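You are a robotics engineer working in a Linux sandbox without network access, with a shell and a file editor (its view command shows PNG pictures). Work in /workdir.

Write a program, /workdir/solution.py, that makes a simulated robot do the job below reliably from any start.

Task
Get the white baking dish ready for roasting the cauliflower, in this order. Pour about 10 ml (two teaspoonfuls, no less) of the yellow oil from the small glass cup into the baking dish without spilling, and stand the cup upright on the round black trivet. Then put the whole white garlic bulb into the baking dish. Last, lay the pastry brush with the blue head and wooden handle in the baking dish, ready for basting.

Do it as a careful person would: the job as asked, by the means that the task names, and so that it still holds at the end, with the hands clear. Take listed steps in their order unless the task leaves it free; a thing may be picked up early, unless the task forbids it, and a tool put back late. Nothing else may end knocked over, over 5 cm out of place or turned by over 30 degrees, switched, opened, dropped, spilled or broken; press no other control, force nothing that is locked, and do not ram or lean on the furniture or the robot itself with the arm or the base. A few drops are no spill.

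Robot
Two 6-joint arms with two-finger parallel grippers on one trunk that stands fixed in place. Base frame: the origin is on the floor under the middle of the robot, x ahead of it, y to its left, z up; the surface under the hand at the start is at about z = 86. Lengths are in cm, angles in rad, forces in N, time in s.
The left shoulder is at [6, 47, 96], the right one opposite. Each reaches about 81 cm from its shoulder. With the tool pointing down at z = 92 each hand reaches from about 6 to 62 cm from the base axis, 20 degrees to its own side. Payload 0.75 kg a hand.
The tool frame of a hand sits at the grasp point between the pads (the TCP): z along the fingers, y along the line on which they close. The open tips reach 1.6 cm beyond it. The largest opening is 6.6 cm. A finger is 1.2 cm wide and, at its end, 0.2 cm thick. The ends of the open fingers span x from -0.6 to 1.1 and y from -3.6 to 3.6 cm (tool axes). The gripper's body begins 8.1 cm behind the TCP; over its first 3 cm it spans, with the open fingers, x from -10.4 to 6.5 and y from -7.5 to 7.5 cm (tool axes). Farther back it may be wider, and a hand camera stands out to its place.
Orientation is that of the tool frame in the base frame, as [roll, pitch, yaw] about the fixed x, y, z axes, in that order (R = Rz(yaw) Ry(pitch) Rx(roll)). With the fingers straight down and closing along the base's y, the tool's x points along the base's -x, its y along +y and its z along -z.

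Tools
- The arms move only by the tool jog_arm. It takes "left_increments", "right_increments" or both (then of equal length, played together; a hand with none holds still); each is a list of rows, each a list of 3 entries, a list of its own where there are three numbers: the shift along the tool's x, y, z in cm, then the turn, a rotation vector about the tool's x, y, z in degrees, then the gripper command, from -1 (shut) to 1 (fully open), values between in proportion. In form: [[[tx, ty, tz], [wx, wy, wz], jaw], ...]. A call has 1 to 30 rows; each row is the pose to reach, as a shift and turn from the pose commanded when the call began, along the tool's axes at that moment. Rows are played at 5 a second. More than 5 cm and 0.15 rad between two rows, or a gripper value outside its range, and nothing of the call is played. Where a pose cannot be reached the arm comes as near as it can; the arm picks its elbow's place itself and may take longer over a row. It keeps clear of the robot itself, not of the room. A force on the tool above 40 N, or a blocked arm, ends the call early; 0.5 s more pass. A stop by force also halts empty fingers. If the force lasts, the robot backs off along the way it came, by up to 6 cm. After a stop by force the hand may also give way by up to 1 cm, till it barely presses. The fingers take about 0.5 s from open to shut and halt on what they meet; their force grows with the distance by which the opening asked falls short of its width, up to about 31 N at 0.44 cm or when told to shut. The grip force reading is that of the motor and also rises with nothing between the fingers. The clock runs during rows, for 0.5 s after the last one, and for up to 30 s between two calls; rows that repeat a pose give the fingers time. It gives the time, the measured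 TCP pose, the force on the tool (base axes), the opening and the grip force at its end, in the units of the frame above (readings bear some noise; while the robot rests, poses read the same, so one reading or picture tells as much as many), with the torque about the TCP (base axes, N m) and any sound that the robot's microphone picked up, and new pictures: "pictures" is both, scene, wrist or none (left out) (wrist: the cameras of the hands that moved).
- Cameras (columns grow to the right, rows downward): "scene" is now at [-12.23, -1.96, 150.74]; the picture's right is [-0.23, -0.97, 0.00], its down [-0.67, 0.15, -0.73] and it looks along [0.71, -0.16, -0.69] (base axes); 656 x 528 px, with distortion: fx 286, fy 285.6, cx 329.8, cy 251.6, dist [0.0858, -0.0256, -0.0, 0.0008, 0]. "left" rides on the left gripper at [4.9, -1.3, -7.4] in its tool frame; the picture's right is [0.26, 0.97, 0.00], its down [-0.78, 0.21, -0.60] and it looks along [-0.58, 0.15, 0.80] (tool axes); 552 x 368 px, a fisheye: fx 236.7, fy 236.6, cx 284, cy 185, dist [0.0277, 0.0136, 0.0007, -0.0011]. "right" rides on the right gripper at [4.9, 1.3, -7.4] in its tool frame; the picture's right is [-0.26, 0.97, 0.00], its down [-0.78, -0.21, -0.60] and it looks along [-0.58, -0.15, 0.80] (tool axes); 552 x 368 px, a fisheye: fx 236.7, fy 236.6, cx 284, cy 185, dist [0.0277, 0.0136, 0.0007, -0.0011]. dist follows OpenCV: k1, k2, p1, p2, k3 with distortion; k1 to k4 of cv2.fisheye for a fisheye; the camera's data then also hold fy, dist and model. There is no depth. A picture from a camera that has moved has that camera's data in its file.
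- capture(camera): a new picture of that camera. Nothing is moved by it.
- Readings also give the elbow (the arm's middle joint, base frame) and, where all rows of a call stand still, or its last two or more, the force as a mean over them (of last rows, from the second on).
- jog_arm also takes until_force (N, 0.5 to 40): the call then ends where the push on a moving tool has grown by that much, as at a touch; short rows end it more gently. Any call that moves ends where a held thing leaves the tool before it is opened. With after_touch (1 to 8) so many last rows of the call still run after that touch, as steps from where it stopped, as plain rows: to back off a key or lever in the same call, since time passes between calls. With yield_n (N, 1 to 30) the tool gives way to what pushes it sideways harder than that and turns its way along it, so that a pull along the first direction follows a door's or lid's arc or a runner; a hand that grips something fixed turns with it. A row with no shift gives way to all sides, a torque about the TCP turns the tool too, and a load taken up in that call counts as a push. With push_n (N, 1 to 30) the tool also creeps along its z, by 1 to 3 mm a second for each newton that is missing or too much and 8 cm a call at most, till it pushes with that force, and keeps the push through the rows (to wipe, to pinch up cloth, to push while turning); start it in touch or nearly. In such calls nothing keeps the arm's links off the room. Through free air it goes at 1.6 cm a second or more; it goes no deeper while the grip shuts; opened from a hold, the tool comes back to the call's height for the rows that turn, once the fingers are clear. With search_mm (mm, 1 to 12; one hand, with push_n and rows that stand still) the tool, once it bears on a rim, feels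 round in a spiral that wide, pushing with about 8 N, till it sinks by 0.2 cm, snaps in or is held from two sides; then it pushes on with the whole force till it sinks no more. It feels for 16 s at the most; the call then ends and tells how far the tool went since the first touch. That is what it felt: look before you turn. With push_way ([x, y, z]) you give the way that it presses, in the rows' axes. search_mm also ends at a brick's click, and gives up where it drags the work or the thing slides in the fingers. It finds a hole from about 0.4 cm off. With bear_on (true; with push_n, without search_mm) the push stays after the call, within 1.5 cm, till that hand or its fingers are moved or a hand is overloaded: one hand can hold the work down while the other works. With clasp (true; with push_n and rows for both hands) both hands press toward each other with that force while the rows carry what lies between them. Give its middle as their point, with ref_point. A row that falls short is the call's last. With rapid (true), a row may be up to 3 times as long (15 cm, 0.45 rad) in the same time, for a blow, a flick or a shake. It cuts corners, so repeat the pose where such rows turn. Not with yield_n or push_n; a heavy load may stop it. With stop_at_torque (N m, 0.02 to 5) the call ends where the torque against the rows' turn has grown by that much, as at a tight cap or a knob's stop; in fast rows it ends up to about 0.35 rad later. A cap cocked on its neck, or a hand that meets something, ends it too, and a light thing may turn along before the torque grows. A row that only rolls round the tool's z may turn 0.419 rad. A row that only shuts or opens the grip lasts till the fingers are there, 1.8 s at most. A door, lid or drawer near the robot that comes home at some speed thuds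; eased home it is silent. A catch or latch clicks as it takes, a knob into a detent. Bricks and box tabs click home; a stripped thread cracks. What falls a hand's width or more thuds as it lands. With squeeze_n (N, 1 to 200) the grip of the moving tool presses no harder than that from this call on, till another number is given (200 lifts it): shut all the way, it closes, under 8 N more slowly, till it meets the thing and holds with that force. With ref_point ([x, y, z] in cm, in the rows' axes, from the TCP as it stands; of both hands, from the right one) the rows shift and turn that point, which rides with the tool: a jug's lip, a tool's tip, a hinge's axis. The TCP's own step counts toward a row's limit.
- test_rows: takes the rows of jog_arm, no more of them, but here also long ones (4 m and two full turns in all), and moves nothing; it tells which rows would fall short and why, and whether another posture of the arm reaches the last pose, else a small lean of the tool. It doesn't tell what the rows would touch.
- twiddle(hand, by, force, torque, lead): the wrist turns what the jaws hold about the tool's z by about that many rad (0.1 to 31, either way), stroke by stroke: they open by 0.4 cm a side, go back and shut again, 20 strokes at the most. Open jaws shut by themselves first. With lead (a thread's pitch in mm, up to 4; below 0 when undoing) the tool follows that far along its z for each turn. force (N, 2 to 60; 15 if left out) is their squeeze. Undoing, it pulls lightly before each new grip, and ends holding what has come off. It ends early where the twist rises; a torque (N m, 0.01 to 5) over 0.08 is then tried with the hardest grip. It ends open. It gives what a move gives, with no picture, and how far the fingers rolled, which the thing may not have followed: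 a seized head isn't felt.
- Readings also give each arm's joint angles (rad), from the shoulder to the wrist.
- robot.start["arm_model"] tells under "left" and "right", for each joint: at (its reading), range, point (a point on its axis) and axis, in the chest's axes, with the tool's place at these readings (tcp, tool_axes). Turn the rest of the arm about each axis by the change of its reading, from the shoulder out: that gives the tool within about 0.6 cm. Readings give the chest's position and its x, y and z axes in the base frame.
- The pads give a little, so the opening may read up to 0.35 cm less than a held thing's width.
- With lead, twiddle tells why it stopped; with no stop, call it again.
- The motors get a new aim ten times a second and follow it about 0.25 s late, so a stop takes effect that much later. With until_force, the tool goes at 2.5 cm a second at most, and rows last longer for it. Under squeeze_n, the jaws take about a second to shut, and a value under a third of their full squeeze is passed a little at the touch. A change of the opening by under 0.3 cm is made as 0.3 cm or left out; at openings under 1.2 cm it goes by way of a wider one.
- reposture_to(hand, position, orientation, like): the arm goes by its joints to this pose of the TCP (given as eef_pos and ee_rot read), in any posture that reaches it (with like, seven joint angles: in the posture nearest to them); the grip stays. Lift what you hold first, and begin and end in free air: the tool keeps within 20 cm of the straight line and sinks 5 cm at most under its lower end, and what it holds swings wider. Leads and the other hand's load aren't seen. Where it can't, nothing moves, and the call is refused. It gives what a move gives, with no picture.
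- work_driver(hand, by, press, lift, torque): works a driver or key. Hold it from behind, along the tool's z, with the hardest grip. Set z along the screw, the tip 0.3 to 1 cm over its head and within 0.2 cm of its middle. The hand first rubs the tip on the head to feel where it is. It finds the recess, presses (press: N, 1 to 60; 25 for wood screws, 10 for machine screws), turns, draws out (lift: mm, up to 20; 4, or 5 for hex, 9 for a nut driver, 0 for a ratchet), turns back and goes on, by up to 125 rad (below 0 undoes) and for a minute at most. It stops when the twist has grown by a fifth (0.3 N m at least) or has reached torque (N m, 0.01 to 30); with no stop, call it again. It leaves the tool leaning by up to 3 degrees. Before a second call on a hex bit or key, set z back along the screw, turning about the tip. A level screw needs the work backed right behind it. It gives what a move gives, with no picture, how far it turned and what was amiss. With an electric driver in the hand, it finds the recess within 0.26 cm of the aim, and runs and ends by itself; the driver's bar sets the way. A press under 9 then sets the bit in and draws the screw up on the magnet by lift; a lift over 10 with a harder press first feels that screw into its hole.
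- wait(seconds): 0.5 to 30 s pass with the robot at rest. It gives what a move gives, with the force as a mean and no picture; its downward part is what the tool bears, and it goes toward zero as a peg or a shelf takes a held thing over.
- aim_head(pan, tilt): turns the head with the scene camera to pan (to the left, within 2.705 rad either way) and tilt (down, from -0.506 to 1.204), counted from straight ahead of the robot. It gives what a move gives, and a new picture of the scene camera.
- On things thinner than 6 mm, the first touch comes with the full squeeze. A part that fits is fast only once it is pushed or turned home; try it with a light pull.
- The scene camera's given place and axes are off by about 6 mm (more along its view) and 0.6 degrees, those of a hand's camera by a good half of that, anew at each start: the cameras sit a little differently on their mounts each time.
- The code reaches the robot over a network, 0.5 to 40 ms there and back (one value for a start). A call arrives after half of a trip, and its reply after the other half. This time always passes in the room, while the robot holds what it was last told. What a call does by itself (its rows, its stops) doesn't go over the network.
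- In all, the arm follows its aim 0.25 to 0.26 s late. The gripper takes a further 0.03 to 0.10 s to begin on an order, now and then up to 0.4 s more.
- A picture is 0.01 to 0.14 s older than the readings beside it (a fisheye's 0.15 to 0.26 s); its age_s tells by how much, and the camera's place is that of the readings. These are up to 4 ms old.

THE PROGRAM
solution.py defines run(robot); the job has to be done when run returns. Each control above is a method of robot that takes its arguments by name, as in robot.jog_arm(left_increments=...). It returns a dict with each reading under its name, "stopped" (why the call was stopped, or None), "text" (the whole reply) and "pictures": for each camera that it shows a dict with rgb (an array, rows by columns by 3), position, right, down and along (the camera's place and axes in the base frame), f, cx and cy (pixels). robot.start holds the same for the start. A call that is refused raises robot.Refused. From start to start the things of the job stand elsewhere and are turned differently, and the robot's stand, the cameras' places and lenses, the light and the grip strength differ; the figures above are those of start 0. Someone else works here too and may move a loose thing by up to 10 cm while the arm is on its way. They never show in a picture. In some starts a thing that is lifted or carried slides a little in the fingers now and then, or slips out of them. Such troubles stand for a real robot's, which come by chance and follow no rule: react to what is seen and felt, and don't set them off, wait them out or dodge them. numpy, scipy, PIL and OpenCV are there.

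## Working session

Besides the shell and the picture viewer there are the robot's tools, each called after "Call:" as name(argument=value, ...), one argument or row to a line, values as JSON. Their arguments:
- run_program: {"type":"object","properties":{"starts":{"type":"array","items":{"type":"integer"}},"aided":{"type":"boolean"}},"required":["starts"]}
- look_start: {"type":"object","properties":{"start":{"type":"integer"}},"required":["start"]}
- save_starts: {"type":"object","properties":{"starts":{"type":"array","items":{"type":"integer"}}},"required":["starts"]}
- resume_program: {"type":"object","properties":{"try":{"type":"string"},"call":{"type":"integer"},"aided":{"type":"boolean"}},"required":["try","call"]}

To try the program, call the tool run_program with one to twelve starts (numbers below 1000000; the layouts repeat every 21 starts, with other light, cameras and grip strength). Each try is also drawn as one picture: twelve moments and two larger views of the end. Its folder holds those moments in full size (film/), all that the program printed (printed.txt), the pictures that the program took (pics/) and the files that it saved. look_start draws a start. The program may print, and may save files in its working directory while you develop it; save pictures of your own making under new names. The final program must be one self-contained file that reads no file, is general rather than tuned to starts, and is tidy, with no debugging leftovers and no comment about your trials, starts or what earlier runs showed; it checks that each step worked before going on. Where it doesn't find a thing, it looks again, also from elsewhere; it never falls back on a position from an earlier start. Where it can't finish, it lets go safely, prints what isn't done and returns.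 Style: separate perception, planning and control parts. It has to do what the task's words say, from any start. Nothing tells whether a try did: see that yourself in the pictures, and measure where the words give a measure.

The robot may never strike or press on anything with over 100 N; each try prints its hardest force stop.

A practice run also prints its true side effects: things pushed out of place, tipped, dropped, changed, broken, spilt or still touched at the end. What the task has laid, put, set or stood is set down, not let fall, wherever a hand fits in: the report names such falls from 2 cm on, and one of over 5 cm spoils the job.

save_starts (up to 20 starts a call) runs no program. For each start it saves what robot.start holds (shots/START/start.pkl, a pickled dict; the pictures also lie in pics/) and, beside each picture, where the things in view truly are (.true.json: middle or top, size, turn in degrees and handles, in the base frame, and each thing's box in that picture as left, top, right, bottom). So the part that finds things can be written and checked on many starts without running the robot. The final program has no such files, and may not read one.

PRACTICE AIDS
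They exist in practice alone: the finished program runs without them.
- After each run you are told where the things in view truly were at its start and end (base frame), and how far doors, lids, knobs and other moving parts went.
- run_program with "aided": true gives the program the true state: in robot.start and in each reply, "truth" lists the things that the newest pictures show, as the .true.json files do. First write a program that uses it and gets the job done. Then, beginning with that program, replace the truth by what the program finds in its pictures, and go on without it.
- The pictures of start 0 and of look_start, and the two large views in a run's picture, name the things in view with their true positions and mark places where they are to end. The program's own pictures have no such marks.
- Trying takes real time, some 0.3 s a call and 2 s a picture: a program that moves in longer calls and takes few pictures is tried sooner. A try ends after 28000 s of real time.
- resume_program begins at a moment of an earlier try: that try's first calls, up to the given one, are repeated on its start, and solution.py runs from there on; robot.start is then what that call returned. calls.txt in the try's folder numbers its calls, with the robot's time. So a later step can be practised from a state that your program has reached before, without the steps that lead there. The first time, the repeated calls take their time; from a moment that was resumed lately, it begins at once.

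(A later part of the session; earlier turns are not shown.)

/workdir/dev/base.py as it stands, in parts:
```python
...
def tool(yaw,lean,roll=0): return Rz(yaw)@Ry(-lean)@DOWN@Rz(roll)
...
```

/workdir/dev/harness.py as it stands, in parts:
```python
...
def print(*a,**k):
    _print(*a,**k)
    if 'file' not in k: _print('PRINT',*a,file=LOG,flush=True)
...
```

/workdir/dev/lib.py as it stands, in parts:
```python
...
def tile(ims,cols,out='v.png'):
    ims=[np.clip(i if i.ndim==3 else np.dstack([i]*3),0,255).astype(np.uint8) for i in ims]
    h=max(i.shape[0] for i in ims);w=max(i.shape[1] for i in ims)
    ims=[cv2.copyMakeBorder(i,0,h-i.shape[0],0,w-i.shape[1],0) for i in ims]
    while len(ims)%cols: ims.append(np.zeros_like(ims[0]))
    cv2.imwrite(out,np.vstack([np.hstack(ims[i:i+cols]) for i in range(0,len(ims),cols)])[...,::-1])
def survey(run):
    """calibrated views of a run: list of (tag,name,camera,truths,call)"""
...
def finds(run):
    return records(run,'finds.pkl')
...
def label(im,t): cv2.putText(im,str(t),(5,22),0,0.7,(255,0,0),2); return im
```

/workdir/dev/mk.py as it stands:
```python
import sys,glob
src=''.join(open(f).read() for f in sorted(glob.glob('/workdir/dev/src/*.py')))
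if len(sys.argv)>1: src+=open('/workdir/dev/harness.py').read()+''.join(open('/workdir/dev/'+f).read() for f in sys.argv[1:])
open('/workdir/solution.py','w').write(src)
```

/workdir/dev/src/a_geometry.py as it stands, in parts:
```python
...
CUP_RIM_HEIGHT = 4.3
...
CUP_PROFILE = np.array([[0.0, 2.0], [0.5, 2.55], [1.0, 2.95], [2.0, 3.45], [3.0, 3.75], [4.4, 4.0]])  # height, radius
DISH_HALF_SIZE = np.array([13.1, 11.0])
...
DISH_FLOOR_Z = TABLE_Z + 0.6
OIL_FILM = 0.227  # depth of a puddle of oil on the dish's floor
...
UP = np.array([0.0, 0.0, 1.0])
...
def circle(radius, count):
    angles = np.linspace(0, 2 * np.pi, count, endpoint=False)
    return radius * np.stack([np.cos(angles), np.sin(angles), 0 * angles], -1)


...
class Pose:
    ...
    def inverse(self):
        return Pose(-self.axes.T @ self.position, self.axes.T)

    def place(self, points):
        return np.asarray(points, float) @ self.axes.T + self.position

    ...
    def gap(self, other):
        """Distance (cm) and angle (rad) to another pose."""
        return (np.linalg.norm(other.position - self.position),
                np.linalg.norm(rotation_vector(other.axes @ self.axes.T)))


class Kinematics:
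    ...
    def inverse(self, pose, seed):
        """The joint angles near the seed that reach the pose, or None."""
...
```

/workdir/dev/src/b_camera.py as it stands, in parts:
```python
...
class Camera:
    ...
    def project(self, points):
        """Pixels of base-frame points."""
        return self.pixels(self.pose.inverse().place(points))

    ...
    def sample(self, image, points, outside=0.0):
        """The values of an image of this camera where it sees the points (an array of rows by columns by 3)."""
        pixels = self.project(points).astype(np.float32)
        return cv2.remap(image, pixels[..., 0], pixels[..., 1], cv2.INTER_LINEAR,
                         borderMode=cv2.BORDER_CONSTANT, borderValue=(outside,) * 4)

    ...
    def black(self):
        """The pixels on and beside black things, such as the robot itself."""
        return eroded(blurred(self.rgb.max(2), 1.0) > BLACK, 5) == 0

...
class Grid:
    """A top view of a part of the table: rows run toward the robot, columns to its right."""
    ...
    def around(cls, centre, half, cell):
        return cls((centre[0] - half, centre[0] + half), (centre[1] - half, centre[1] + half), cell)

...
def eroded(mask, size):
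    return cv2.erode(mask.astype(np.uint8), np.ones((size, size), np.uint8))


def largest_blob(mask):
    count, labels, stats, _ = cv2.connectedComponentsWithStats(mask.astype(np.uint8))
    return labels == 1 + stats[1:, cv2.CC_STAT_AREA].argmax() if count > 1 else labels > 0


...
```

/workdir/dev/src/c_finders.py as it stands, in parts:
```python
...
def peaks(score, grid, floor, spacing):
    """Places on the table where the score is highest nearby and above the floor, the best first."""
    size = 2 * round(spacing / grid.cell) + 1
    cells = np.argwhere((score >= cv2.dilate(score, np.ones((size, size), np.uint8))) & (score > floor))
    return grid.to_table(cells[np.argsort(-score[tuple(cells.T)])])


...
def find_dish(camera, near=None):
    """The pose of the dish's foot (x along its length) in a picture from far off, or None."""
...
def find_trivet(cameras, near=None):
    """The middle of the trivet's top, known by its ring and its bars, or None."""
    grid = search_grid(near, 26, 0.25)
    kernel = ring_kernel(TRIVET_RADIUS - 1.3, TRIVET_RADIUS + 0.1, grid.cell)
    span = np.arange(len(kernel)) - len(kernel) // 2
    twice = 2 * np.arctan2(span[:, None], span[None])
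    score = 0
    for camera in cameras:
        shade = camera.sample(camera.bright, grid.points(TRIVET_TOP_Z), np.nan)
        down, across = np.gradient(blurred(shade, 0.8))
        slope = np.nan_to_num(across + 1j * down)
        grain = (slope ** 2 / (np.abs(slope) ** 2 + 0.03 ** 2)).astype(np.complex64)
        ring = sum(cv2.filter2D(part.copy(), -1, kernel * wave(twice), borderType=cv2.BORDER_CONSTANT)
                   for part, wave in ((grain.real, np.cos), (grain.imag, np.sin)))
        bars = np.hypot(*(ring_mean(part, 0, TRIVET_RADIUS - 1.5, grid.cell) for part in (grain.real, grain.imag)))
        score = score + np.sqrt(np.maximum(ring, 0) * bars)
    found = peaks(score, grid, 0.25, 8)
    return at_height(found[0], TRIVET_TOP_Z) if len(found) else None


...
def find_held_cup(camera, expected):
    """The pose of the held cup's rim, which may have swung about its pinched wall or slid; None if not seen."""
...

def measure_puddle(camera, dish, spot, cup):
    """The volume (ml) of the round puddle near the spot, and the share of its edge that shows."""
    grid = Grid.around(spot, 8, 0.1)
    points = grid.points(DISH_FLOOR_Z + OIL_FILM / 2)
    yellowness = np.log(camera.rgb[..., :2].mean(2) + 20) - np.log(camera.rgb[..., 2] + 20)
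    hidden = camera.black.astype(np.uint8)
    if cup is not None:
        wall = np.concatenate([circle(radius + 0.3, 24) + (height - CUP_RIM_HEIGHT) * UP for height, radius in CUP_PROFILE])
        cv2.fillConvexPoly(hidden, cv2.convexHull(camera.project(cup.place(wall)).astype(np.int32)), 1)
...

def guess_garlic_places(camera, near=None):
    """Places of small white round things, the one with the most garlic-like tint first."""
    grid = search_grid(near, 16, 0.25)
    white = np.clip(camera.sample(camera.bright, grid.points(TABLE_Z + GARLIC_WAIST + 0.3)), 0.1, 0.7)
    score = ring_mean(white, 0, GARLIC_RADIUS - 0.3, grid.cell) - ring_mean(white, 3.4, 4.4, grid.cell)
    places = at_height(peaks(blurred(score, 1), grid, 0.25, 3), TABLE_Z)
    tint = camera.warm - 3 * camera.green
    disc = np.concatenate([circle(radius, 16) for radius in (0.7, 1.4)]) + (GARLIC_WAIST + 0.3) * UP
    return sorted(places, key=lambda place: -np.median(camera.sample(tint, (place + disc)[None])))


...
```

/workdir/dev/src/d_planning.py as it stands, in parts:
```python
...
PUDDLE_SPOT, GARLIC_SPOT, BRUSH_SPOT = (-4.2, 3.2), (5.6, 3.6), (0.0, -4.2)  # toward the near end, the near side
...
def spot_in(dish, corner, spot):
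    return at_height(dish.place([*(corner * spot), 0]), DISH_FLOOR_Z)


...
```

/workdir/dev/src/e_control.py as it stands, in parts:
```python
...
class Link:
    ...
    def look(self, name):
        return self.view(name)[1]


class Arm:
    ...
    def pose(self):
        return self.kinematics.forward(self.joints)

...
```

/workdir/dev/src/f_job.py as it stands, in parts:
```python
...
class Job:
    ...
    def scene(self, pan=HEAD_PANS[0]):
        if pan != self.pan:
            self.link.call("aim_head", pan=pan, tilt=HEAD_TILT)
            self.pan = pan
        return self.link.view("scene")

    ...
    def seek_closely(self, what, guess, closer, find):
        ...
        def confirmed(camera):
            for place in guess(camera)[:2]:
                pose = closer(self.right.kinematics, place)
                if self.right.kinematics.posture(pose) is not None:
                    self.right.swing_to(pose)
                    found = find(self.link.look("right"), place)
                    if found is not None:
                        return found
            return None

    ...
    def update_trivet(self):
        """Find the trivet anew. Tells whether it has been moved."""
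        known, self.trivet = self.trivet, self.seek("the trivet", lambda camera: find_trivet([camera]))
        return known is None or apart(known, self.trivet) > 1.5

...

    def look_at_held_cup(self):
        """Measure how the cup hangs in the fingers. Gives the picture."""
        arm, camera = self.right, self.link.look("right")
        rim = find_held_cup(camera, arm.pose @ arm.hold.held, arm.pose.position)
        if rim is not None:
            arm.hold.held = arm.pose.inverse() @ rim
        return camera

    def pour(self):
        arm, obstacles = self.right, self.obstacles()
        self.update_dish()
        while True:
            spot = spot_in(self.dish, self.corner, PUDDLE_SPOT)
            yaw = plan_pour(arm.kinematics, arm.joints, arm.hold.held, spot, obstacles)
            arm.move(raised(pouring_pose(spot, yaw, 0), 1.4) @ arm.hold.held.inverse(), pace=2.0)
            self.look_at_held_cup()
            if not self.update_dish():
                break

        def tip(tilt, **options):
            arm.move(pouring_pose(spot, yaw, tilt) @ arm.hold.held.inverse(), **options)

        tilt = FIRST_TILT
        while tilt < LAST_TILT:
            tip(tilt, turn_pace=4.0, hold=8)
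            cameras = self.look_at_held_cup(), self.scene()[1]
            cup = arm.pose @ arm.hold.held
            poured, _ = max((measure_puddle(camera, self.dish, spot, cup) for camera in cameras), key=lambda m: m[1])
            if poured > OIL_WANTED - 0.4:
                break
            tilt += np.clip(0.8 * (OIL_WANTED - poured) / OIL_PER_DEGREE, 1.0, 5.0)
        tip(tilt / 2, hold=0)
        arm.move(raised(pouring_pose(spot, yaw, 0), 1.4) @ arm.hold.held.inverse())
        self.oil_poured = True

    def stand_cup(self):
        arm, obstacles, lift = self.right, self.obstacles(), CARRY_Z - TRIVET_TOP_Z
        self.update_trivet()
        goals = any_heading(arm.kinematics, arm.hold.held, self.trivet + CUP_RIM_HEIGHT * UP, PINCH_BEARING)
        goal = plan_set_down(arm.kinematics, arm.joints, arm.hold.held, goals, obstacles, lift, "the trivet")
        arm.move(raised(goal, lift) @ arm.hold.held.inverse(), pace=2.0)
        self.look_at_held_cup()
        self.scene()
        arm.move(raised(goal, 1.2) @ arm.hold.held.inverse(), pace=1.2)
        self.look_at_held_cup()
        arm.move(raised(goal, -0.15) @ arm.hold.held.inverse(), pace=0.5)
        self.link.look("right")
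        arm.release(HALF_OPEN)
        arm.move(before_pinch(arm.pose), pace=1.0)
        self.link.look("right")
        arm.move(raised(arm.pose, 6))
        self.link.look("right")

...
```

View /workdir/dev/v.png

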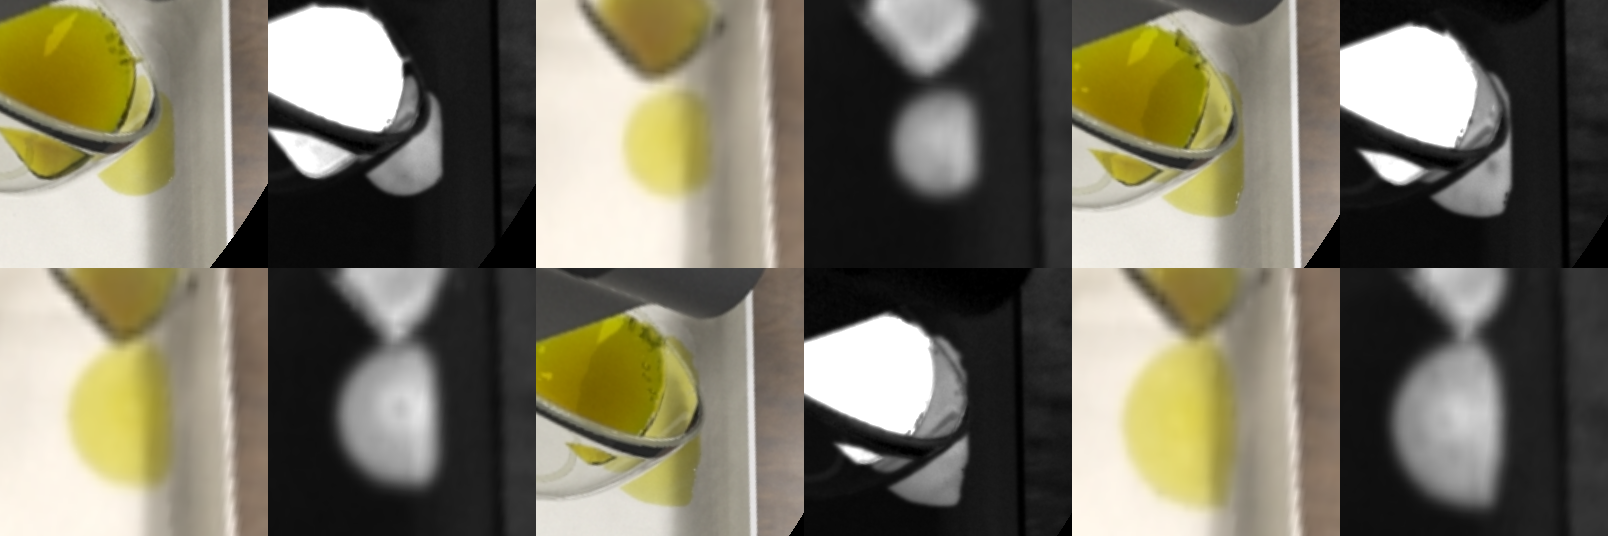

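```bash
cd /workdir/dev; python - <<'E'
def sub(f,a,b):
    s=open(f).read(); assert s.count(a)==1,(f,a,s.count(a)); open(f,'w').write(s.replace(a,b))
s=open('src/c_finders.py').read()
a=s.index('def measure_puddle'); b=s.index('def guess_garlic_places')
s=s[:a]+'''def measure_puddle(camera, dish, spot, cup=None):
    """The volume (ml) of the puddle near the spot, or None if the cup and the arm hide too much of the place."""
    grid = Grid.around(spot, 10, 0.1)
    points = grid.points(DISH_FLOOR_Z + OIL_FILM / 2)
    clear = 1 - camera.black.astype(np.uint8)
    if cup is not None:
        wall = np.concatenate([circle(radius + 0.6, 24) + (height - CUP_RIM_HEIGHT) * UP for height, radius in CUP_PROFILE])
        cv2.fillConvexPoly(clear, cv2.convexHull(camera.project(cup.place(wall)).astype(np.int32)), 0)
    floor = (np.abs(dish.inverse().place(points)[..., :2]) < DISH_HALF_SIZE - 1.5).all(-1)
    shown = floor & (camera.sample(clear, points) > 0) & (camera.sample(camera.bright, points) > 0.25)
    if shown[np.linalg.norm(grid.xy - spot[:2], axis=-1) < 4.5].mean() < 0.35:
        return None
    blue = camera.sample(camera.rgb[..., 2] / (camera.rgb[..., :2].mean(2) + 1), points)
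    yellow = shown * (1 - blue / np.percentile(blue[shown], 75))
    oil = largest_blob(yellow > 0.2)
    if oil.sum() < 50:
        return 0.0
    oil = largest_blob(yellow > 0.5 * np.percentile(yellow[oil], 60))
    edge = grid.xy[oil & (eroded(~shown | oil, 3) == 0)]
    if len(edge) > 60:
        *middle, rest = np.linalg.lstsq(np.c_[2 * edge, np.ones(len(edge))], (edge ** 2).sum(1), rcond=None)[0]
        oil |= floor & ~shown & (((grid.xy - middle) ** 2).sum(-1) < rest + np.dot(middle, middle))
    return oil.sum() * grid.cell ** 2 * OIL_FILM


'''+s[b:]
s=s.replace("found = peaks(score, grid, 0.25, 8)","found = peaks(score, grid, 0.43, 8)")
open('src/c_finders.py','w').write(s)
f='src/f_job.py'
s=open(f).read()
a=s.index('    def look_at_held_cup'); b=s.index('    def pour(')
s=s[:a]+'''    def look_at_held_cup(self, slack=0.0):
        """Measure how the cup hangs in the fingers; changes within the slack (rad) are taken for noise."""
        arm, camera = self.right, self.link.look("right")
        expected = arm.pose @ arm.hold.held
        rim = find_held_cup(camera, expected)
        if rim is not None and expected.gap(rim)[1] >= slack:
            arm.hold.held = arm.pose.inverse() @ rim

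'''+s[b:]
open(f,'w').write(s)
sub(f,'''            cameras = self.look_at_held_cup(), self.scene()[1]
            cup = arm.pose @ arm.hold.held
            poured, _ = max((measure_puddle(camera, self.dish, spot, cup) for camera in cameras), key=lambda m: m[1])
''','''            self.look_at_held_cup(slack=0.12)
            poured = measure_puddle(self.scene()[1], self.dish, spot, arm.pose @ arm.hold.held)
''')
sub(f,"        self.update_trivet()\n        goals","        goals")
sub(f,"        self.oil_poured = True\n","        self.oil_poured = True\n        measure_puddle(self.scene()[1], self.dish, spot, arm.pose @ arm.hold.held)\n")
sub(f,'''        self.link.look("right")

    def oil''','''        self.link.look("right")
        measure_puddle(self.scene()[1], self.dish, spot_in(self.dish, self.corner, PUDDLE_SPOT))

    def oil''')
E
cat > t.py <<'E'
from tf import *
run='015_start15'; V=survey(run); F={f[1]:f for f in finds(run) if f[0]=='find_held_cup'}; ims=[]
c0=[v[2] for v in V if v[4]==47][0]; held=c0.tool.inverse()@Pose(*F[47][4][0]); dish=find_dish(V[0][2])
for t,n,c,T,call in V:
    if call in F: cup=find_held_cup(c,c.tool@held)
    if 72<=call<=88:
        lip=cup.position+circle(4,72)@cup.axes.T; lip=lip[lip[:,2].argmin()]
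        print(call,n,T['glass oil cup']['tilt'],measure_puddle(c,dish,lip,cup))
    elif call>88 and (n=='scene' or 'carry' in t): print(call,t,n,measure_puddle(c,dish,lip))
E
python t.py; python mk.py x_none.py
```

```text
72 right 39 0.0
73 scene 39 0.0
75 right 42 0.0
76 scene 42 0.0
78 right 46 None
79 scene 46 1.1463500000000002
81 right 52 None
82 scene 52 6.321950000000001
84 right 54 None
85 scene 54 10.264940000000001
87 right 57 None
88 scene 57 12.805070000000002
91 oil/stand_cup/obstacles scene None
92 oil/stand_cup/update_trivet/seek/viewpoints scene None
96 oil/stand_cup scene 13.649510000000003
107 garlic/seek_closely/seek/viewpoints scene 13.549630000000002
110 garlic/update_dish/seek/viewpoints scene 13.885590000000002
117 garlic/carry_to_dish right 2.492460000000001
118 garlic/carry_to_dish/update_dish/seek/viewpoints scene 14.039950000000003
120 garlic/carry_to_dish/update_dish/seek/viewpoints scene None
121 garlic/carry_to_dish right None
124 garlic/carry_to_dish right None
127 garlic/carry_to_dish right None
129 brush/seek/viewpoints scene 13.513310000000002
130 brush/update_dish/seek/viewpoints scene 13.526930000000004
138 brush/carry_to_dish left None
139 brush/carry_to_dish/update_dish/seek/viewpoints scene 13.501960000000002
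142 brush/carry_to_dish/update_dish/seek/viewpoints scene 13.379380000000003
143 brush/carry_to_dish left None
146 brush/carry_to_dish left None
149 brush/carry_to_dish left None
151 brush scene 13.420240000000003
```

Call:
run_program(
  starts=[15,0,18,3],
  aided=true,
)

```text
start 15: the program ran to its end; ended at 197 s after 139 calls; force stops 0; side effects: something was spilt; picture: runs/016_start15/film.png
truly, at the start (base frame, cm): glass oil cup middle [66.6, -20.1, 88.2], turned 88.0 degrees; baking dish middle [37.3, -4.0, 88.7], turned -179.0 degrees; trivet middle [32.9, -43.5, 86.9], turned -135.0 degrees; garlic bulb middle [33.4, -24.8, 88.6], turned 71.0 degrees; pastry brush middle [39.1, 24.6, 86.6], turned 133.0 degrees; hot plate dial middle [59.4, 55.5, 89.2], turned to -0.0 degrees (shut 0.0, open -240.0); steel pot middle [73.5, 58.5, 99.9], turned -90.0 degrees; seasoning dish middle [58.2, -21.8, 87.2], turned -91.0 degrees; pepper dish middle [58.8, -9.8, 87.2], turned -90.0 degrees; hot plate middle [73.4, 58.5, 89.7], turned -90.0 degrees
truly, at the end (base frame, cm): glass oil cup middle [32.8, -43.4, 90.0], turned 21.0 degrees; baking dish middle [37.3, -4.0, 88.7], turned -179.0 degrees; trivet middle [32.9, -43.5, 86.9], turned -134.0 degrees; garlic bulb middle [31.4, -7.5, 89.2], turned 93.0 degrees; pastry brush middle [36.9, 0.3, 87.2], turned 179.0 degrees; hot plate dial middle [59.4, 55.5, 89.2], turned to -0.0 degrees (shut 0.0, open -240.0); teaspoon middle [57.5, -58.0, 86.7], turned -86.0 degrees; steel pot middle [73.5, 58.5, 99.9], turned -90.0 degrees; whisk middle [68.0, -71.5, 88.3], turned 2.0 degrees
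truly, parts that move: hot plate dial turns from 0 (shut) to -240 (open) degrees: -0 at the start, -0 to -0 on the way, -0 at the end

start 0: the program crashed; ended at 91 s after 54 calls; force stops 0; side effects: oil cup is still touched; picture: runs/016_start0/film.png
truly, at the start (base frame, cm): glass oil cup middle [78.0, -29.3, 88.2], turned 175.0 degrees; baking dish middle [35.4, -1.8, 88.7], turned -171.0 degrees; trivet middle [35.0, -48.8, 86.9], turned 35.0 degrees; garlic bulb middle [34.1, -29.1, 88.6], turned 96.0 degrees; pastry brush middle [46.0, 23.8, 86.6], turned -42.0 degrees; hot plate dial middle [59.4, 50.5, 89.2], turned to -0.0 degrees (shut 0.0, open -240.0); seasoning dish middle [58.2, -26.8, 87.2], turned -91.0 degrees; pepper dish middle [58.8, -14.8, 87.2], turned -90.0 degrees
truly, at the end (base frame, cm): glass oil cup middle [35.1, -6.0, 95.5], turned -123.0 degrees; baking dish middle [35.4, -1.8, 88.7], turned -171.0 degrees; trivet middle [35.0, -48.8, 86.9], turned 35.0 degrees; garlic bulb middle [34.1, -29.1, 88.6], turned 96.0 degrees; pastry brush middle [46.0, 23.8, 86.6], turned -42.0 degrees; salt dish middle [59.0, -4.0, 87.2], turned -91.0 degrees; pepper dish middle [58.8, -14.8, 87.2], turned -90.0 degrees; hot plate dial middle [59.4, 50.5, 89.2], turned to -0.0 degrees (shut 0.0, open -240.0); seasoning dish middle [58.2, -26.8, 87.2], turned -91.0 degrees; steel pot middle [73.5, 53.5, 99.9], turned -90.0 degrees
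truly, parts that move: hot plate dial turns from 0 (shut) to -240 (open) degrees: -0 at the start, -0 to -0 on the way, -0 at the end
Traceback (most recent call last):
  File "solution.py", line 1435, in run
    REC=Recorder(robot); (globals().get('experiment') or _run)(REC)
                         ~~~~~~~~~~~~~~~~~~~~~~~~~~~~~~~~~~~~~^^^^^
  File "solution.py", line 1364, in run
    job.persist(step)
    ~~~~~~~~~~~^^^^^^
  File "solution.py", line 1353, in persist
    return step()
  File "solution.py", line 1261, in oil
    self.pour()
    ~~~~~~~~~^^
  File "solution.py", line 1229, in pour
    if poured > OIL_WANTED - 0.4:
       ^^^^^^^^^^^^^^^^^^^^^^^^^
TypeError: '>' not supported between instances of 'NoneType' and 'float'

start 18: the program crashed; ended at 68 s after 39 calls; force stops 0; side effects: none; picture: runs/016_start18/film.png
truly, at the start (base frame, cm): glass oil cup middle [79.2, -24.2, 88.2], turned -17.0 degrees; baking dish middle [39.2, -10.1, 88.7], turned 99.0 degrees; trivet middle [59.8, -42.4, 86.9], turned -84.0 degrees; garlic bulb middle [42.3, -36.9, 88.6], turned 171.0 degrees; pastry brush middle [50.9, 26.5, 86.6], turned 103.0 degrees; hot plate dial middle [64.4, 50.5, 89.2], turned to -0.0 degrees (shut 0.0, open -240.0); seasoning dish middle [63.2, -26.9, 87.2], turned -91.0 degrees; steel pot middle [78.5, 53.5, 99.9], turned -90.0 degrees; pepper dish middle [63.8, -14.8, 87.2], turned -90.0 degrees; hot plate middle [78.4, 53.5, 89.7], turned -90.0 degrees
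truly, at the end (base frame, cm): glass oil cup middle [79.2, -24.2, 88.2], turned -17.0 degrees; baking dish middle [39.2, -10.1, 88.7], turned 99.0 degrees; trivet middle [59.8, -42.4, 86.9], turned -84.0 degrees; garlic bulb middle [42.3, -36.9, 88.6], turned 171.0 degrees; pastry brush middle [50.9, 26.5, 86.6], turned 103.0 degrees; seasoning dish middle [63.2, -26.9, 87.2], turned -91.0 degrees; pepper dish middle [63.8, -14.8, 87.2], turned -90.0 degrees; garlic dish middle [82.6, -38.7, 87.2], turned -93.0 degrees; butter pat middle [83.2, -13.5, 87.6]; butter bowl middle [83.0, -11.9, 88.1], turned -90.0 degrees; butter pat middle [81.9, -10.7, 87.1]; butter pat middle [85.4, -11.1, 88.2]; salt dish middle [64.0, -4.0, 87.2], turned -91.0 degrees; parmesan bowl middle [84.0, 0.6, 88.2], turned -90.0 degrees; hot plate dial middle [64.4, 50.5, 89.2], turned to -0.0 degrees (shut 0.0, open -240.0); small mixing bowl middle [77.5, -63.5, 89.9], turned -90.0 degrees
truly, parts that move: hot plate dial turns from 0 (shut) to -240 (open) degrees: -0 at the start, -0 to -0 on the way, -0 at the end
Traceback (most recent call last):
  File "solution.py", line 1435, in run
    REC=Recorder(robot); (globals().get('experiment') or _run)(REC)
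                         ~~~~~~~~~~~~~~~~~~~~~~~~~~~~~~~~~~~~~^^^^^
  File "solution.py", line 1364, in run
    job.persist(step)
    ~~~~~~~~~~~^^^^^^
  File "solution.py", line 1353, in persist
    return step()
  File "solution.py", line 1259, in oil
    self.take_cup()
    ~~~~~~~~~~~~~^^
  File "solution.py", line 1188, in take_cup
    cup, tool = plan_pinch(arm.kinematics, rim)
                ~~~~~~~~~~^^^^^^^^^^^^^^^^^^^^^
  File "solution.py", line 808, in plan_pinch
    return cup, cheapest(options, lambda tool: strain(kinematics, [before_pinch(tool), tool]), "the cup")
                ~~~~~~~~^^^^^^^^^^^^^^^^^^^^^^^^^^^^^^^^^^^^^^^^^^^^^^^^^^^^^^^^^^^^^^^^^^^^^^^^^^^^^^^^^
  File "solution.py", line 755, in cheapest
    raise Trouble(f"{what} is out of reach")
<run_path>.Trouble: the cup is out of reach

start 3: the program crashed; ended at 91 s after 55 calls; force stops 0; side effects: oil cup is still touched; picture: runs/016_start3/film.png
truly, at the start (base frame, cm): glass oil cup middle [73.1, -24.3, 88.2], turned -148.0 degrees; baking dish middle [37.9, -0.7, 88.7], turned -86.0 degrees; trivet middle [54.7, -42.9, 86.9], turned -177.0 degrees; garlic bulb middle [38.2, -35.4, 88.6], turned 175.0 degrees; pastry brush middle [46.8, 27.6, 86.6], turned -155.0 degrees; seasoning dish middle [58.2, -26.8, 87.2], turned -91.0 degrees; pepper dish middle [58.8, -14.8, 87.2], turned -90.0 degrees; salt dish middle [59.0, -4.0, 87.2], turned -91.0 degrees
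truly, at the end (base frame, cm): glass oil cup middle [30.3, 4.1, 95.6], turned -106.0 degrees; baking dish middle [37.9, -0.7, 88.7], turned -86.0 degrees; trivet middle [54.7, -42.9, 86.9], turned -177.0 degrees; garlic bulb middle [38.2, -35.4, 88.6], turned 175.0 degrees; pastry brush middle [46.8, 27.6, 86.6], turned -155.0 degrees; hot plate dial middle [59.4, 50.5, 89.2], turned to -0.0 degrees (shut 0.0, open -240.0); salt dish middle [59.0, -4.0, 87.2], turned -91.0 degrees; pepper dish middle [58.8, -14.8, 87.2], turned -90.0 degrees; steel pot middle [73.5, 53.5, 99.9], turned -90.0 degrees
truly, parts that move: hot plate dial turns from 0 (shut) to -240 (open) degrees: -0 at the start, -0 to -0 on the way, -0 at the end
Traceback (most recent call last):
  File "solution.py", line 1435, in run
    REC=Recorder(robot); (globals().get('experiment') or _run)(REC)
                         ~~~~~~~~~~~~~~~~~~~~~~~~~~~~~~~~~~~~~^^^^^
  File "solution.py", line 1364, in run
    job.persist(step)
    ~~~~~~~~~~~^^^^^^
  File "solution.py", line 1353, in persist
    return step()
  File "solution.py", line 1261, in oil
    self.pour()
    ~~~~~~~~~^^
  File "solution.py", line 1218, in pour
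    if not self.update_dish():
           ~~~~~~~~~~~~~~~~^^
  File "solution.py", line 1162, in update_dish
    known, dish = self.dish, self.seek("the baking dish", find_dish)
                             ~~~~~~~~~^^^^^^^^^^^^^^^^^^^^^^^^^^^^^^
  File "solution.py", line 1132, in seek
    raise Trouble(f"{what} is nowhere to be seen")
<run_path>.Trouble: the baking dish is nowhere to be seen
```

```bash
cd /workdir/runs; for r in 016_start15 016_start0 016_start3 016_start18; do echo == $r; grep -v "find_dish" $r/log.txt | awk '/^cal/{f=1} f' | awk '/find_garlic/{exit} 1' | cut -c1-170; done; cd ../dev; cat > t.py <<'E'
from lib import *
ims=[]
for run,calls in (('016_start0',[54]),('016_start3',[51]),('016_start15',range(66,96))):
  for t,n,c,T,call in survey(run):
    if call in calls:
        if n=='scene' and call<74: u=c.project(np.array(T['baking dish']['centre'])).astype(int); ims.append(label(cv2.resize(c.rgb[u[1]-90:u[1]+50,u[0]-90:u[0]+120],(480,320),interpolation=cv2.INTER_CUBIC),call))
        elif call>78: ims.append(label(cv2.resize(c.rgb,(480,320)),call))
tile(ims[:12],3)
E
python t.py
```

```text
== 016_start15
cal {'right': 2125, 'left': 1841, 'scene': 748} 19 [ 0.48  0.22 -0.21 -0.33  0.45 -0.65] [-1.42  0.17 -0.29  2.54  2.96 -1.25]
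    find_trivet s [ 32.75 -43.5   87.8 ] q0.00 0.0s | true ([32.9, -43.5, 86.9], -135.0, 0)
#38 t68.2 r [ 56.4 -24.5  99. ] err [-0.2  0.1 -0.1] [ 1.  0. -0.] q [ 1.5  0.   0.7 -0. ] w 3.3 
    find_cup w [ 66.36 -19.68  90.19] q0.55 0.0s | true ([66.6, -20.1, 88.2], 88.0, 0)
#40 t70.8 r [ 62.5 -17.6  95. ] err [-0.   0.1  0.2] [-0. -0. -0.] q [ 0.8 -0.1  1.1 -0.4] w 3.3 
    find_cup w [ 66.34 -19.68  90.24] q0.71 0.0s | true ([66.6, -20.1, 88.2], 88.0, 0)
#42 t72.9 r [ 63.2 -17.3  91.6] err [-0.1  0.4  0.1] [-0. -0.  0.] q [ 0.8 -0.1  1.  -0.4] w 3.3 
#43 t75.0 r [ 63.7 -17.2  89.3] err [-0.3  0.6 -0.1] [-0. -0.  1.] q [ 0.8 -0.1  1.  -0.4] w 3.3 
#44 t76.4 r [ 63.7 -17.2  89.3] err [-0.3  0.6 -0.1] [-0.  0.  0.] q [ 0.8 -0.1  1.  -0.4] w 3.3 
    take 0.42 28.0
#46 t80.8 r [ 61.3 -18.3  96.8] err [-0.   0.1  0.1] [ 0. -0.  0.] q [ 0.9 -0.1  1.1 -0.4] w 0.4 
    find_held_cup w [ 63.85 -20.43  98.24] yaw 49 tilt 7.6 q0.00 0.2s | true ([64.2, -21.0, 96.2], 94.0, 6)
#50 t85.8 r [34.  -4.3 97. ] err [0.1 0.1 0.1] [-0. -1.  0.] q [ 1.6 -0.1  0.8 -0.2] w 0.4 
    find_held_cup w [37.45 -5.48 97.57] yaw 69 tilt 2.0 q0.00 0.2s | true ([37.6, -5.8, 95.9], 114.0, 1)
#53 t90.2 r [34.3 -4.5 97.9] err [-0.2 -0.   0.1] [-0.  0. -0.] q [ 1.5  0.5  1.  -0.5] w 0.4 
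    find_held_cup w [37.37 -5.82 97.14] yaw 68 tilt 25.6 q0.00 0.2s | true ([36.8, -5.8, 95.5], 110.0, 25)
    measure_puddle s 0.00 q0.00 0.0s | true None
#56 t93.4 r [34.6 -4.6 98.2] err [-0.1 -0.  -0. ] [-0. -0.  0.] q [ 1.5  0.6  1.1 -0.5] w 0.4 
    find_held_cup w [37.61 -5.89 97.01] yaw 68 tilt 31.0 q0.00 0.2s | true ([37.0, -5.7, 95.4], 109.0, 30)
    measure_puddle s 0.00 q0.00 0.0s | true None
#59 t96.7 r [34.8 -4.8 98.4] err [0.1 0.1 0.1] [ 0. -0.  0.] q [ 1.5  0.6  1.1 -0.6] w 0.4 
    find_held_cup w [37.95 -5.85 97.04] yaw 68 tilt 35.8 q0.00 0.2s | true ([37.2, -5.6, 95.5], 108.0, 35)
    measure_puddle s 0.00 q0.00 0.0s | true None
#62 t99.9 r [35.2 -4.9 98.6] err [ 0.1 -0.  -0. ] [-0. -0.  0.] q [ 1.4  0.7  1.2 -0.6] w 0.4 
    find_held_cup w [38.18 -5.75 96.6 ] yaw 68 tilt 42.6 q0.00 0.2s | true ([37.3, -5.8, 95.5], 106.0, 40)
    measure_puddle s 0.00 q0.00 0.0s | true None
#65 t103.1 r [35.6 -5.  98.8] err [ 0.1 -0.  -0. ] [ 0. -0. -0.] q [ 1.4  0.8  1.2 -0.6] w 0.4 
    find_held_cup w [38.34 -5.83 96.53] yaw 68 tilt 48.3 q0.00 0.3s | true ([37.4, -5.8, 95.5], 103.0, 45)
    measure_puddle s 0.00 q0.00 0.0s | true None
#68 t106.3 r [36.  -5.2 98.9] err [-0.1 -0.1  0.1] [-0.  0. -0.] q [ 1.4  0.9  1.3 -0.6] w 0.4 
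    find_held_cup w [38.49 -6.05 96.48] yaw 68 tilt 52.5 q0.00 0.2s | true ([37.4, -6.0, 95.6], 100.0, 50)
    measure_puddle s 6.68 q0.00 0.0s | true None
#71 t109.2 r [36.3 -5.3 99. ] err [-0.2  0.1 -0. ] [0. 0. 0.] q [ 1.3  0.9  1.4 -0.6] w 0.4 
    find_held_cup w [38.62 -5.85 96.22] yaw 69 tilt 56.8 q0.00 0.2s | true ([37.5, -5.9, 95.5], 98.0, 54)
    measure_puddle s 9.36 q0.00 0.0s | true None
#74 t112.0 r [36.5 -5.4 99.1] err [ 0.1 -0.   0. ] [0. 0. 0.] q [ 1.3  0.9  1.4 -0.6] w 0.4 
    find_held_cup w [39.08 -6.27 96.59] yaw 67 tilt 54.3 q0.00 0.2s | true ([37.7, -5.9, 95.6], 97.0, 55)
    measure_puddle s 11.33 q0.00 0.0s | true None
#77 t114.2 r [34.4 -4.6 98. ] err [ 0.2 -0.1  0.1] [ 0. -0.  0.] q [ 1.5  0.5  1.  -0.5] w 0.4 
#78 t116.5 r [33.9 -4.4 97.2] err [-0.1 -0.  -0. ] [-0. -0. -0.] q [ 1.6 -0.1  0.8 -0.1] w 0.4 
    measure_puddle s None q0.00 0.0s | true None
#81 t121.6 r [ 34.4 -40.3  97.2] err [-0.1  0.1 -0.1] [0. 0. 0.] q [ 2.2 -0.5  1.1  1.2] w 0.35 
    find_held_cup w [ 32.57 -43.3   98.05] yaw -27 tilt 5.1 q0.00 0.2s | true ([32.8, -43.6, 95.8], 20.0, 4)
#84 t124.0 r [ 34.4 -40.4  92.4] err [-0.1  0.3 -0.1] [ 1.  0. -0.] q [ 2.3 -0.5  1.   1.2] w 0.35 
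    find_held_cup w [ 32.68 -43.51  92.77] yaw -27 tilt 3.5 q0.00 0.2s | true ([32.6, -43.4, 90.9], 20.0, 2)
#86 t125.9 r [ 34.3 -40.1  91.3] err [-0.   0.2 -0. ] [ 0. -0.  0.] q [ 2.3 -0.5  1.   1.3] w 0.35 
#89 t130.2 r [ 33.5 -38.9  97. ] err [-0.1 -0.1 -0.1] [-0.  0. -0.] q [ 2.2 -0.5  1.2  1.2] w 3.26 
#91 t132.1 r [ 33.4 -39.1 102.9] err [-0.   0.  -0.1] [-0.  0.  0.] q [ 2.1 -0.5  1.4  1.1] w 3.26 
    measure_puddle s 11.90 q0.00 0.0s | true None
#94 t135.5 r [ 32.3 -56.6 112. ] err [ 0.  -0.1 -0.3] [1. 0. 0.] q [ 1.6  0.   1.8 -0. ] w 6.56 
#96 t138.9 r [ 32.7 -25.3 101. ] err [-0.  -0.2  0.1] [-0. -0. -0.] q [ 1.8 -0.   1.4  0. ] w 6.56 
== 016_start0
cal {'right': 2203, 'left': 1688, 'scene': 505} 20 [-1.59 -0.04 -0.06  5.01  0.3   2.23] [ 0.01  0.44 -0.67 -0.73  1.58  1.66]
    find_trivet s [ 34.75 -48.75  87.8 ] q0.00 0.0s | true ([35.0, -48.8, 86.9], 35.0, 0)
#38 t68.3 r [ 67.  -31.2  99. ] err [-0.1  0.2 -0.1] [0. 0. 0.] q [ 1.1 -0.   0.9  0. ] w 3.3 
    find_cup w [ 78.08 -28.98  90.19] q0.51 0.0s | true ([78.0, -29.3, 88.2], 175.0, 0)
#40 t71.1 r [ 74.3 -26.8  94. ] err [-0.2  0.7  0.2] [0. 0. 0.] q [ 1.   0.5  0.5 -0.9] w 3.3 
    find_cup w [ 77.91 -28.98  90.32] q0.70 0.0s | true ([78.0, -29.3, 88.2], 175.0, 0)
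#42 t73.3 r [ 75.4 -26.1  91.3] err [-0.2  0.3  0.1] [ 0. -0.  0.] q [ 0.9  0.5  0.4 -1. ] w 3.3 
#43 t75.4 r [ 76.3 -25.7  89.4] err [ 0.  -0.1 -0. ] [-0. -0. -0.] q [ 0.8  0.5  0.4 -0.9] w 3.3 
    take 0.72 31.0
#45 t79.6 r [ 73.7 -26.3  96.9] err [ 0.1 -0.   0.2] [ 0. -0. -0.] q [ 1.   0.5  0.5 -0.9] w 0.7 
    find_held_cup w [ 75.93 -28.89  97.92] yaw 39 tilt 4.4 q0.00 0.2s | true ([75.8, -29.5, 96.1], 180.0, 9)
#49 t86.3 r [32.3 -4.6 97. ] err [-0.2 -0.1 -0. ] [-0. -0.  0.] q [ 2.   1.1  0.5 -1.8] w 0.63 
    find_held_cup w [35.77 -3.8  97.23] yaw 92 tilt 1.8 q0.00 0.2s | true ([35.7, -5.3, 96.0], -124.0, 6)
#52 t90.6 r [32.6 -5.4 98.2] err [-0.2 -0.1 -0.3] [-1. -1.  0.] q [ 1.8  1.   0.9 -1.4] w 0.63 
    find_held_cup w [35.98 -5.18 96.6 ] yaw 94 tilt 22.5 q0.00 0.2s | true ([35.1, -6.0, 95.5], -123.0, 19)
    measure_puddle s None q0.00 0.0s | true None
== 016_start3
cal {'right': 1169, 'left': 1528, 'scene': 481} 14 [-0.31  0.09 -0.16  1.41 -0.6   1.48] [-0.26  0.36 -0.44 -0.05  0.22 -2.66]
    find_trivet s [ 54.75 -42.75  87.8 ] q0.00 0.0s | true ([54.7, -42.9, 86.9], -177.0, 0)
#38 t69.6 r [ 62.  -27.6  99. ] err [-0.2 -0.   0.2] [-0. -0.  0.] q [ 1.3 -0.   0.8 -0. ] w 3.31 
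    find_cup w [ 73.46 -24.02  90.24] q0.54 0.0s | true ([73.1, -24.3, 88.2], -148.0, 0)
#40 t72.0 r [ 69.4 -22.1  94.6] err [-0.  -0.1  0.1] [ 0.  0. -0.] q [ 0.9  0.1  0.7 -0.6] w 3.31 
    find_cup w [ 73.27 -24.02  90.34] q0.69 0.0s | true ([73.1, -24.3, 88.2], -148.0, 0)
#42 t74.2 r [ 70.3 -21.5  91.5] err [0.2 0.1 0.1] [ 0. -0.  0.] q [ 0.9  0.1  0.7 -0.6] w 3.31 
#43 t76.3 r [ 71.  -21.1  89.4] err [ 0.   0.3 -0.1] [-0. -0.  0.] q [ 0.9  0.1  0.6 -0.6] w 3.31 
    take 0.55 32.6
#45 t80.5 r [ 68.6 -22.   96.9] err [-0.1  0.2  0.3] [-0. -0.  0.] q [ 1.   0.1  0.7 -0.6] w 0.55 
    find_held_cup w None q0.00 0.2s | true ([70.5, -24.8, 96.2], -143.0, 6)
#49 t87.3 r [27.1  5.3 97. ] err [ 0.1 -0.2 -0.2] [-1. -1. -0.] q [ 1.6 -0.2  0.5 -0.1] w 0.55 
    find_held_cup w None q0.00 0.2s | true ([30.4, 4.0, 95.6], -106.0, 7)
== 016_start18
cal {'right': 851, 'left': 2120, 'scene': 785} 16 [ 0.9   0.4  -0.55 -0.47 -0.92  1.55] [ 0.44  0.29 -0.24 -2.76  1.25  3.62]
    find_trivet s [ 60.25 -41.75  87.8 ] q0.00 0.0s | true ([59.8, -42.4, 86.9], -84.0, 0)
#38 t68.1 r [ 68.8 -25.9  99. ] err [-0.1  0.2 -0. ] [ 0.  0. -0.] q [0.8 0.  1.  0. ] w 3.31 
    find_cup w [ 79.53 -23.27  90.29] q0.55 0.0s | true ([79.2, -24.2, 88.2], -17.0, 0)
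```

View /workdir/dev/v.png

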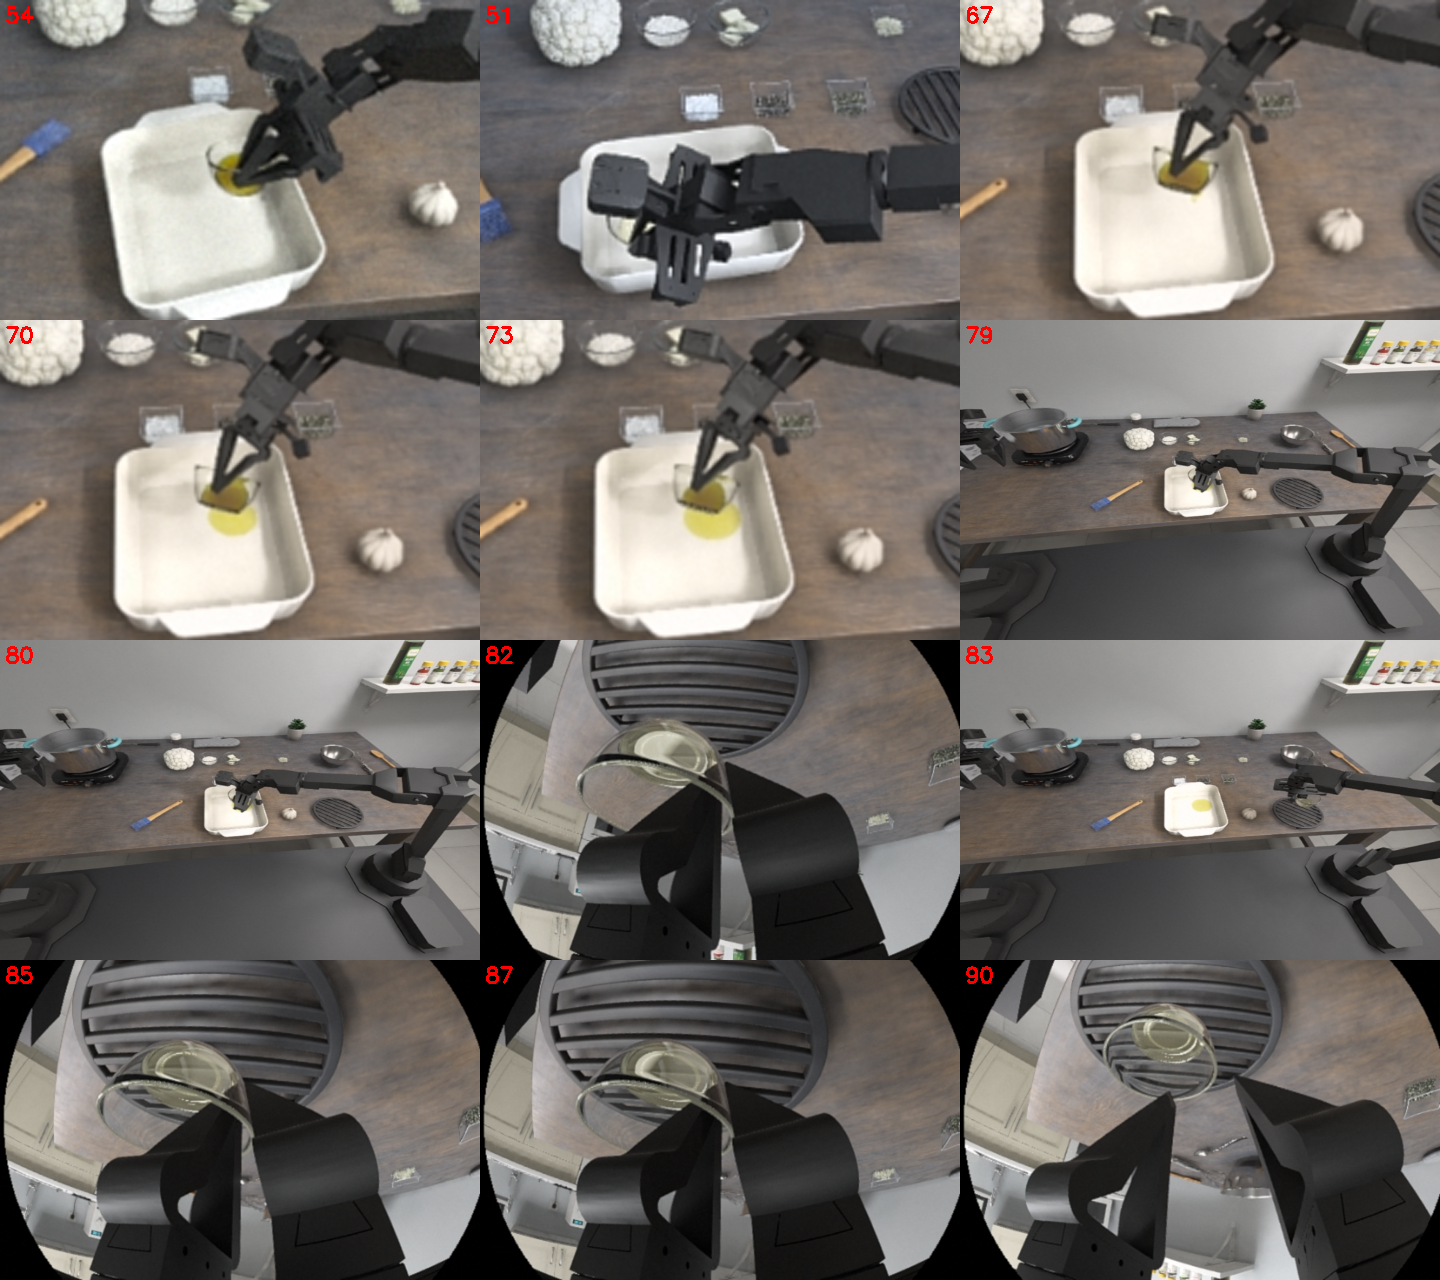

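```bash
cd /workdir/dev; cat > t.py <<'E'
from lib import *
ims=[]
for t,n,c,T,call in survey('016_start15'):
    if n=='right' and call in (47,66,69,72,75,90,92,97):
        ims.append(label(cv2.resize(c.rgb[20:260,80:400],None,fx=1.6,fy=1.6,interpolation=cv2.INTER_CUBIC),call))
    if n=='scene': last=c
ims.append(cv2.resize(last.rgb[190:340,250:480],None,fx=2.2,fy=2.2,interpolation=cv2.INTER_CUBIC))
tile(ims,3)
E
python t.py; ls ../runs/016_start15/film; cat ../runs/016_start15/printed.txt; grep -i sound ../runs/016_start15/log.txt
```

```text
00_0s.png
01_12s.png
02_38s.png
03_64s.png
04_81s.png
05_94s.png
06_107s.png
07_117s.png
08_136s.png
09_161s.png
10_179s.png
11_197s.png
```

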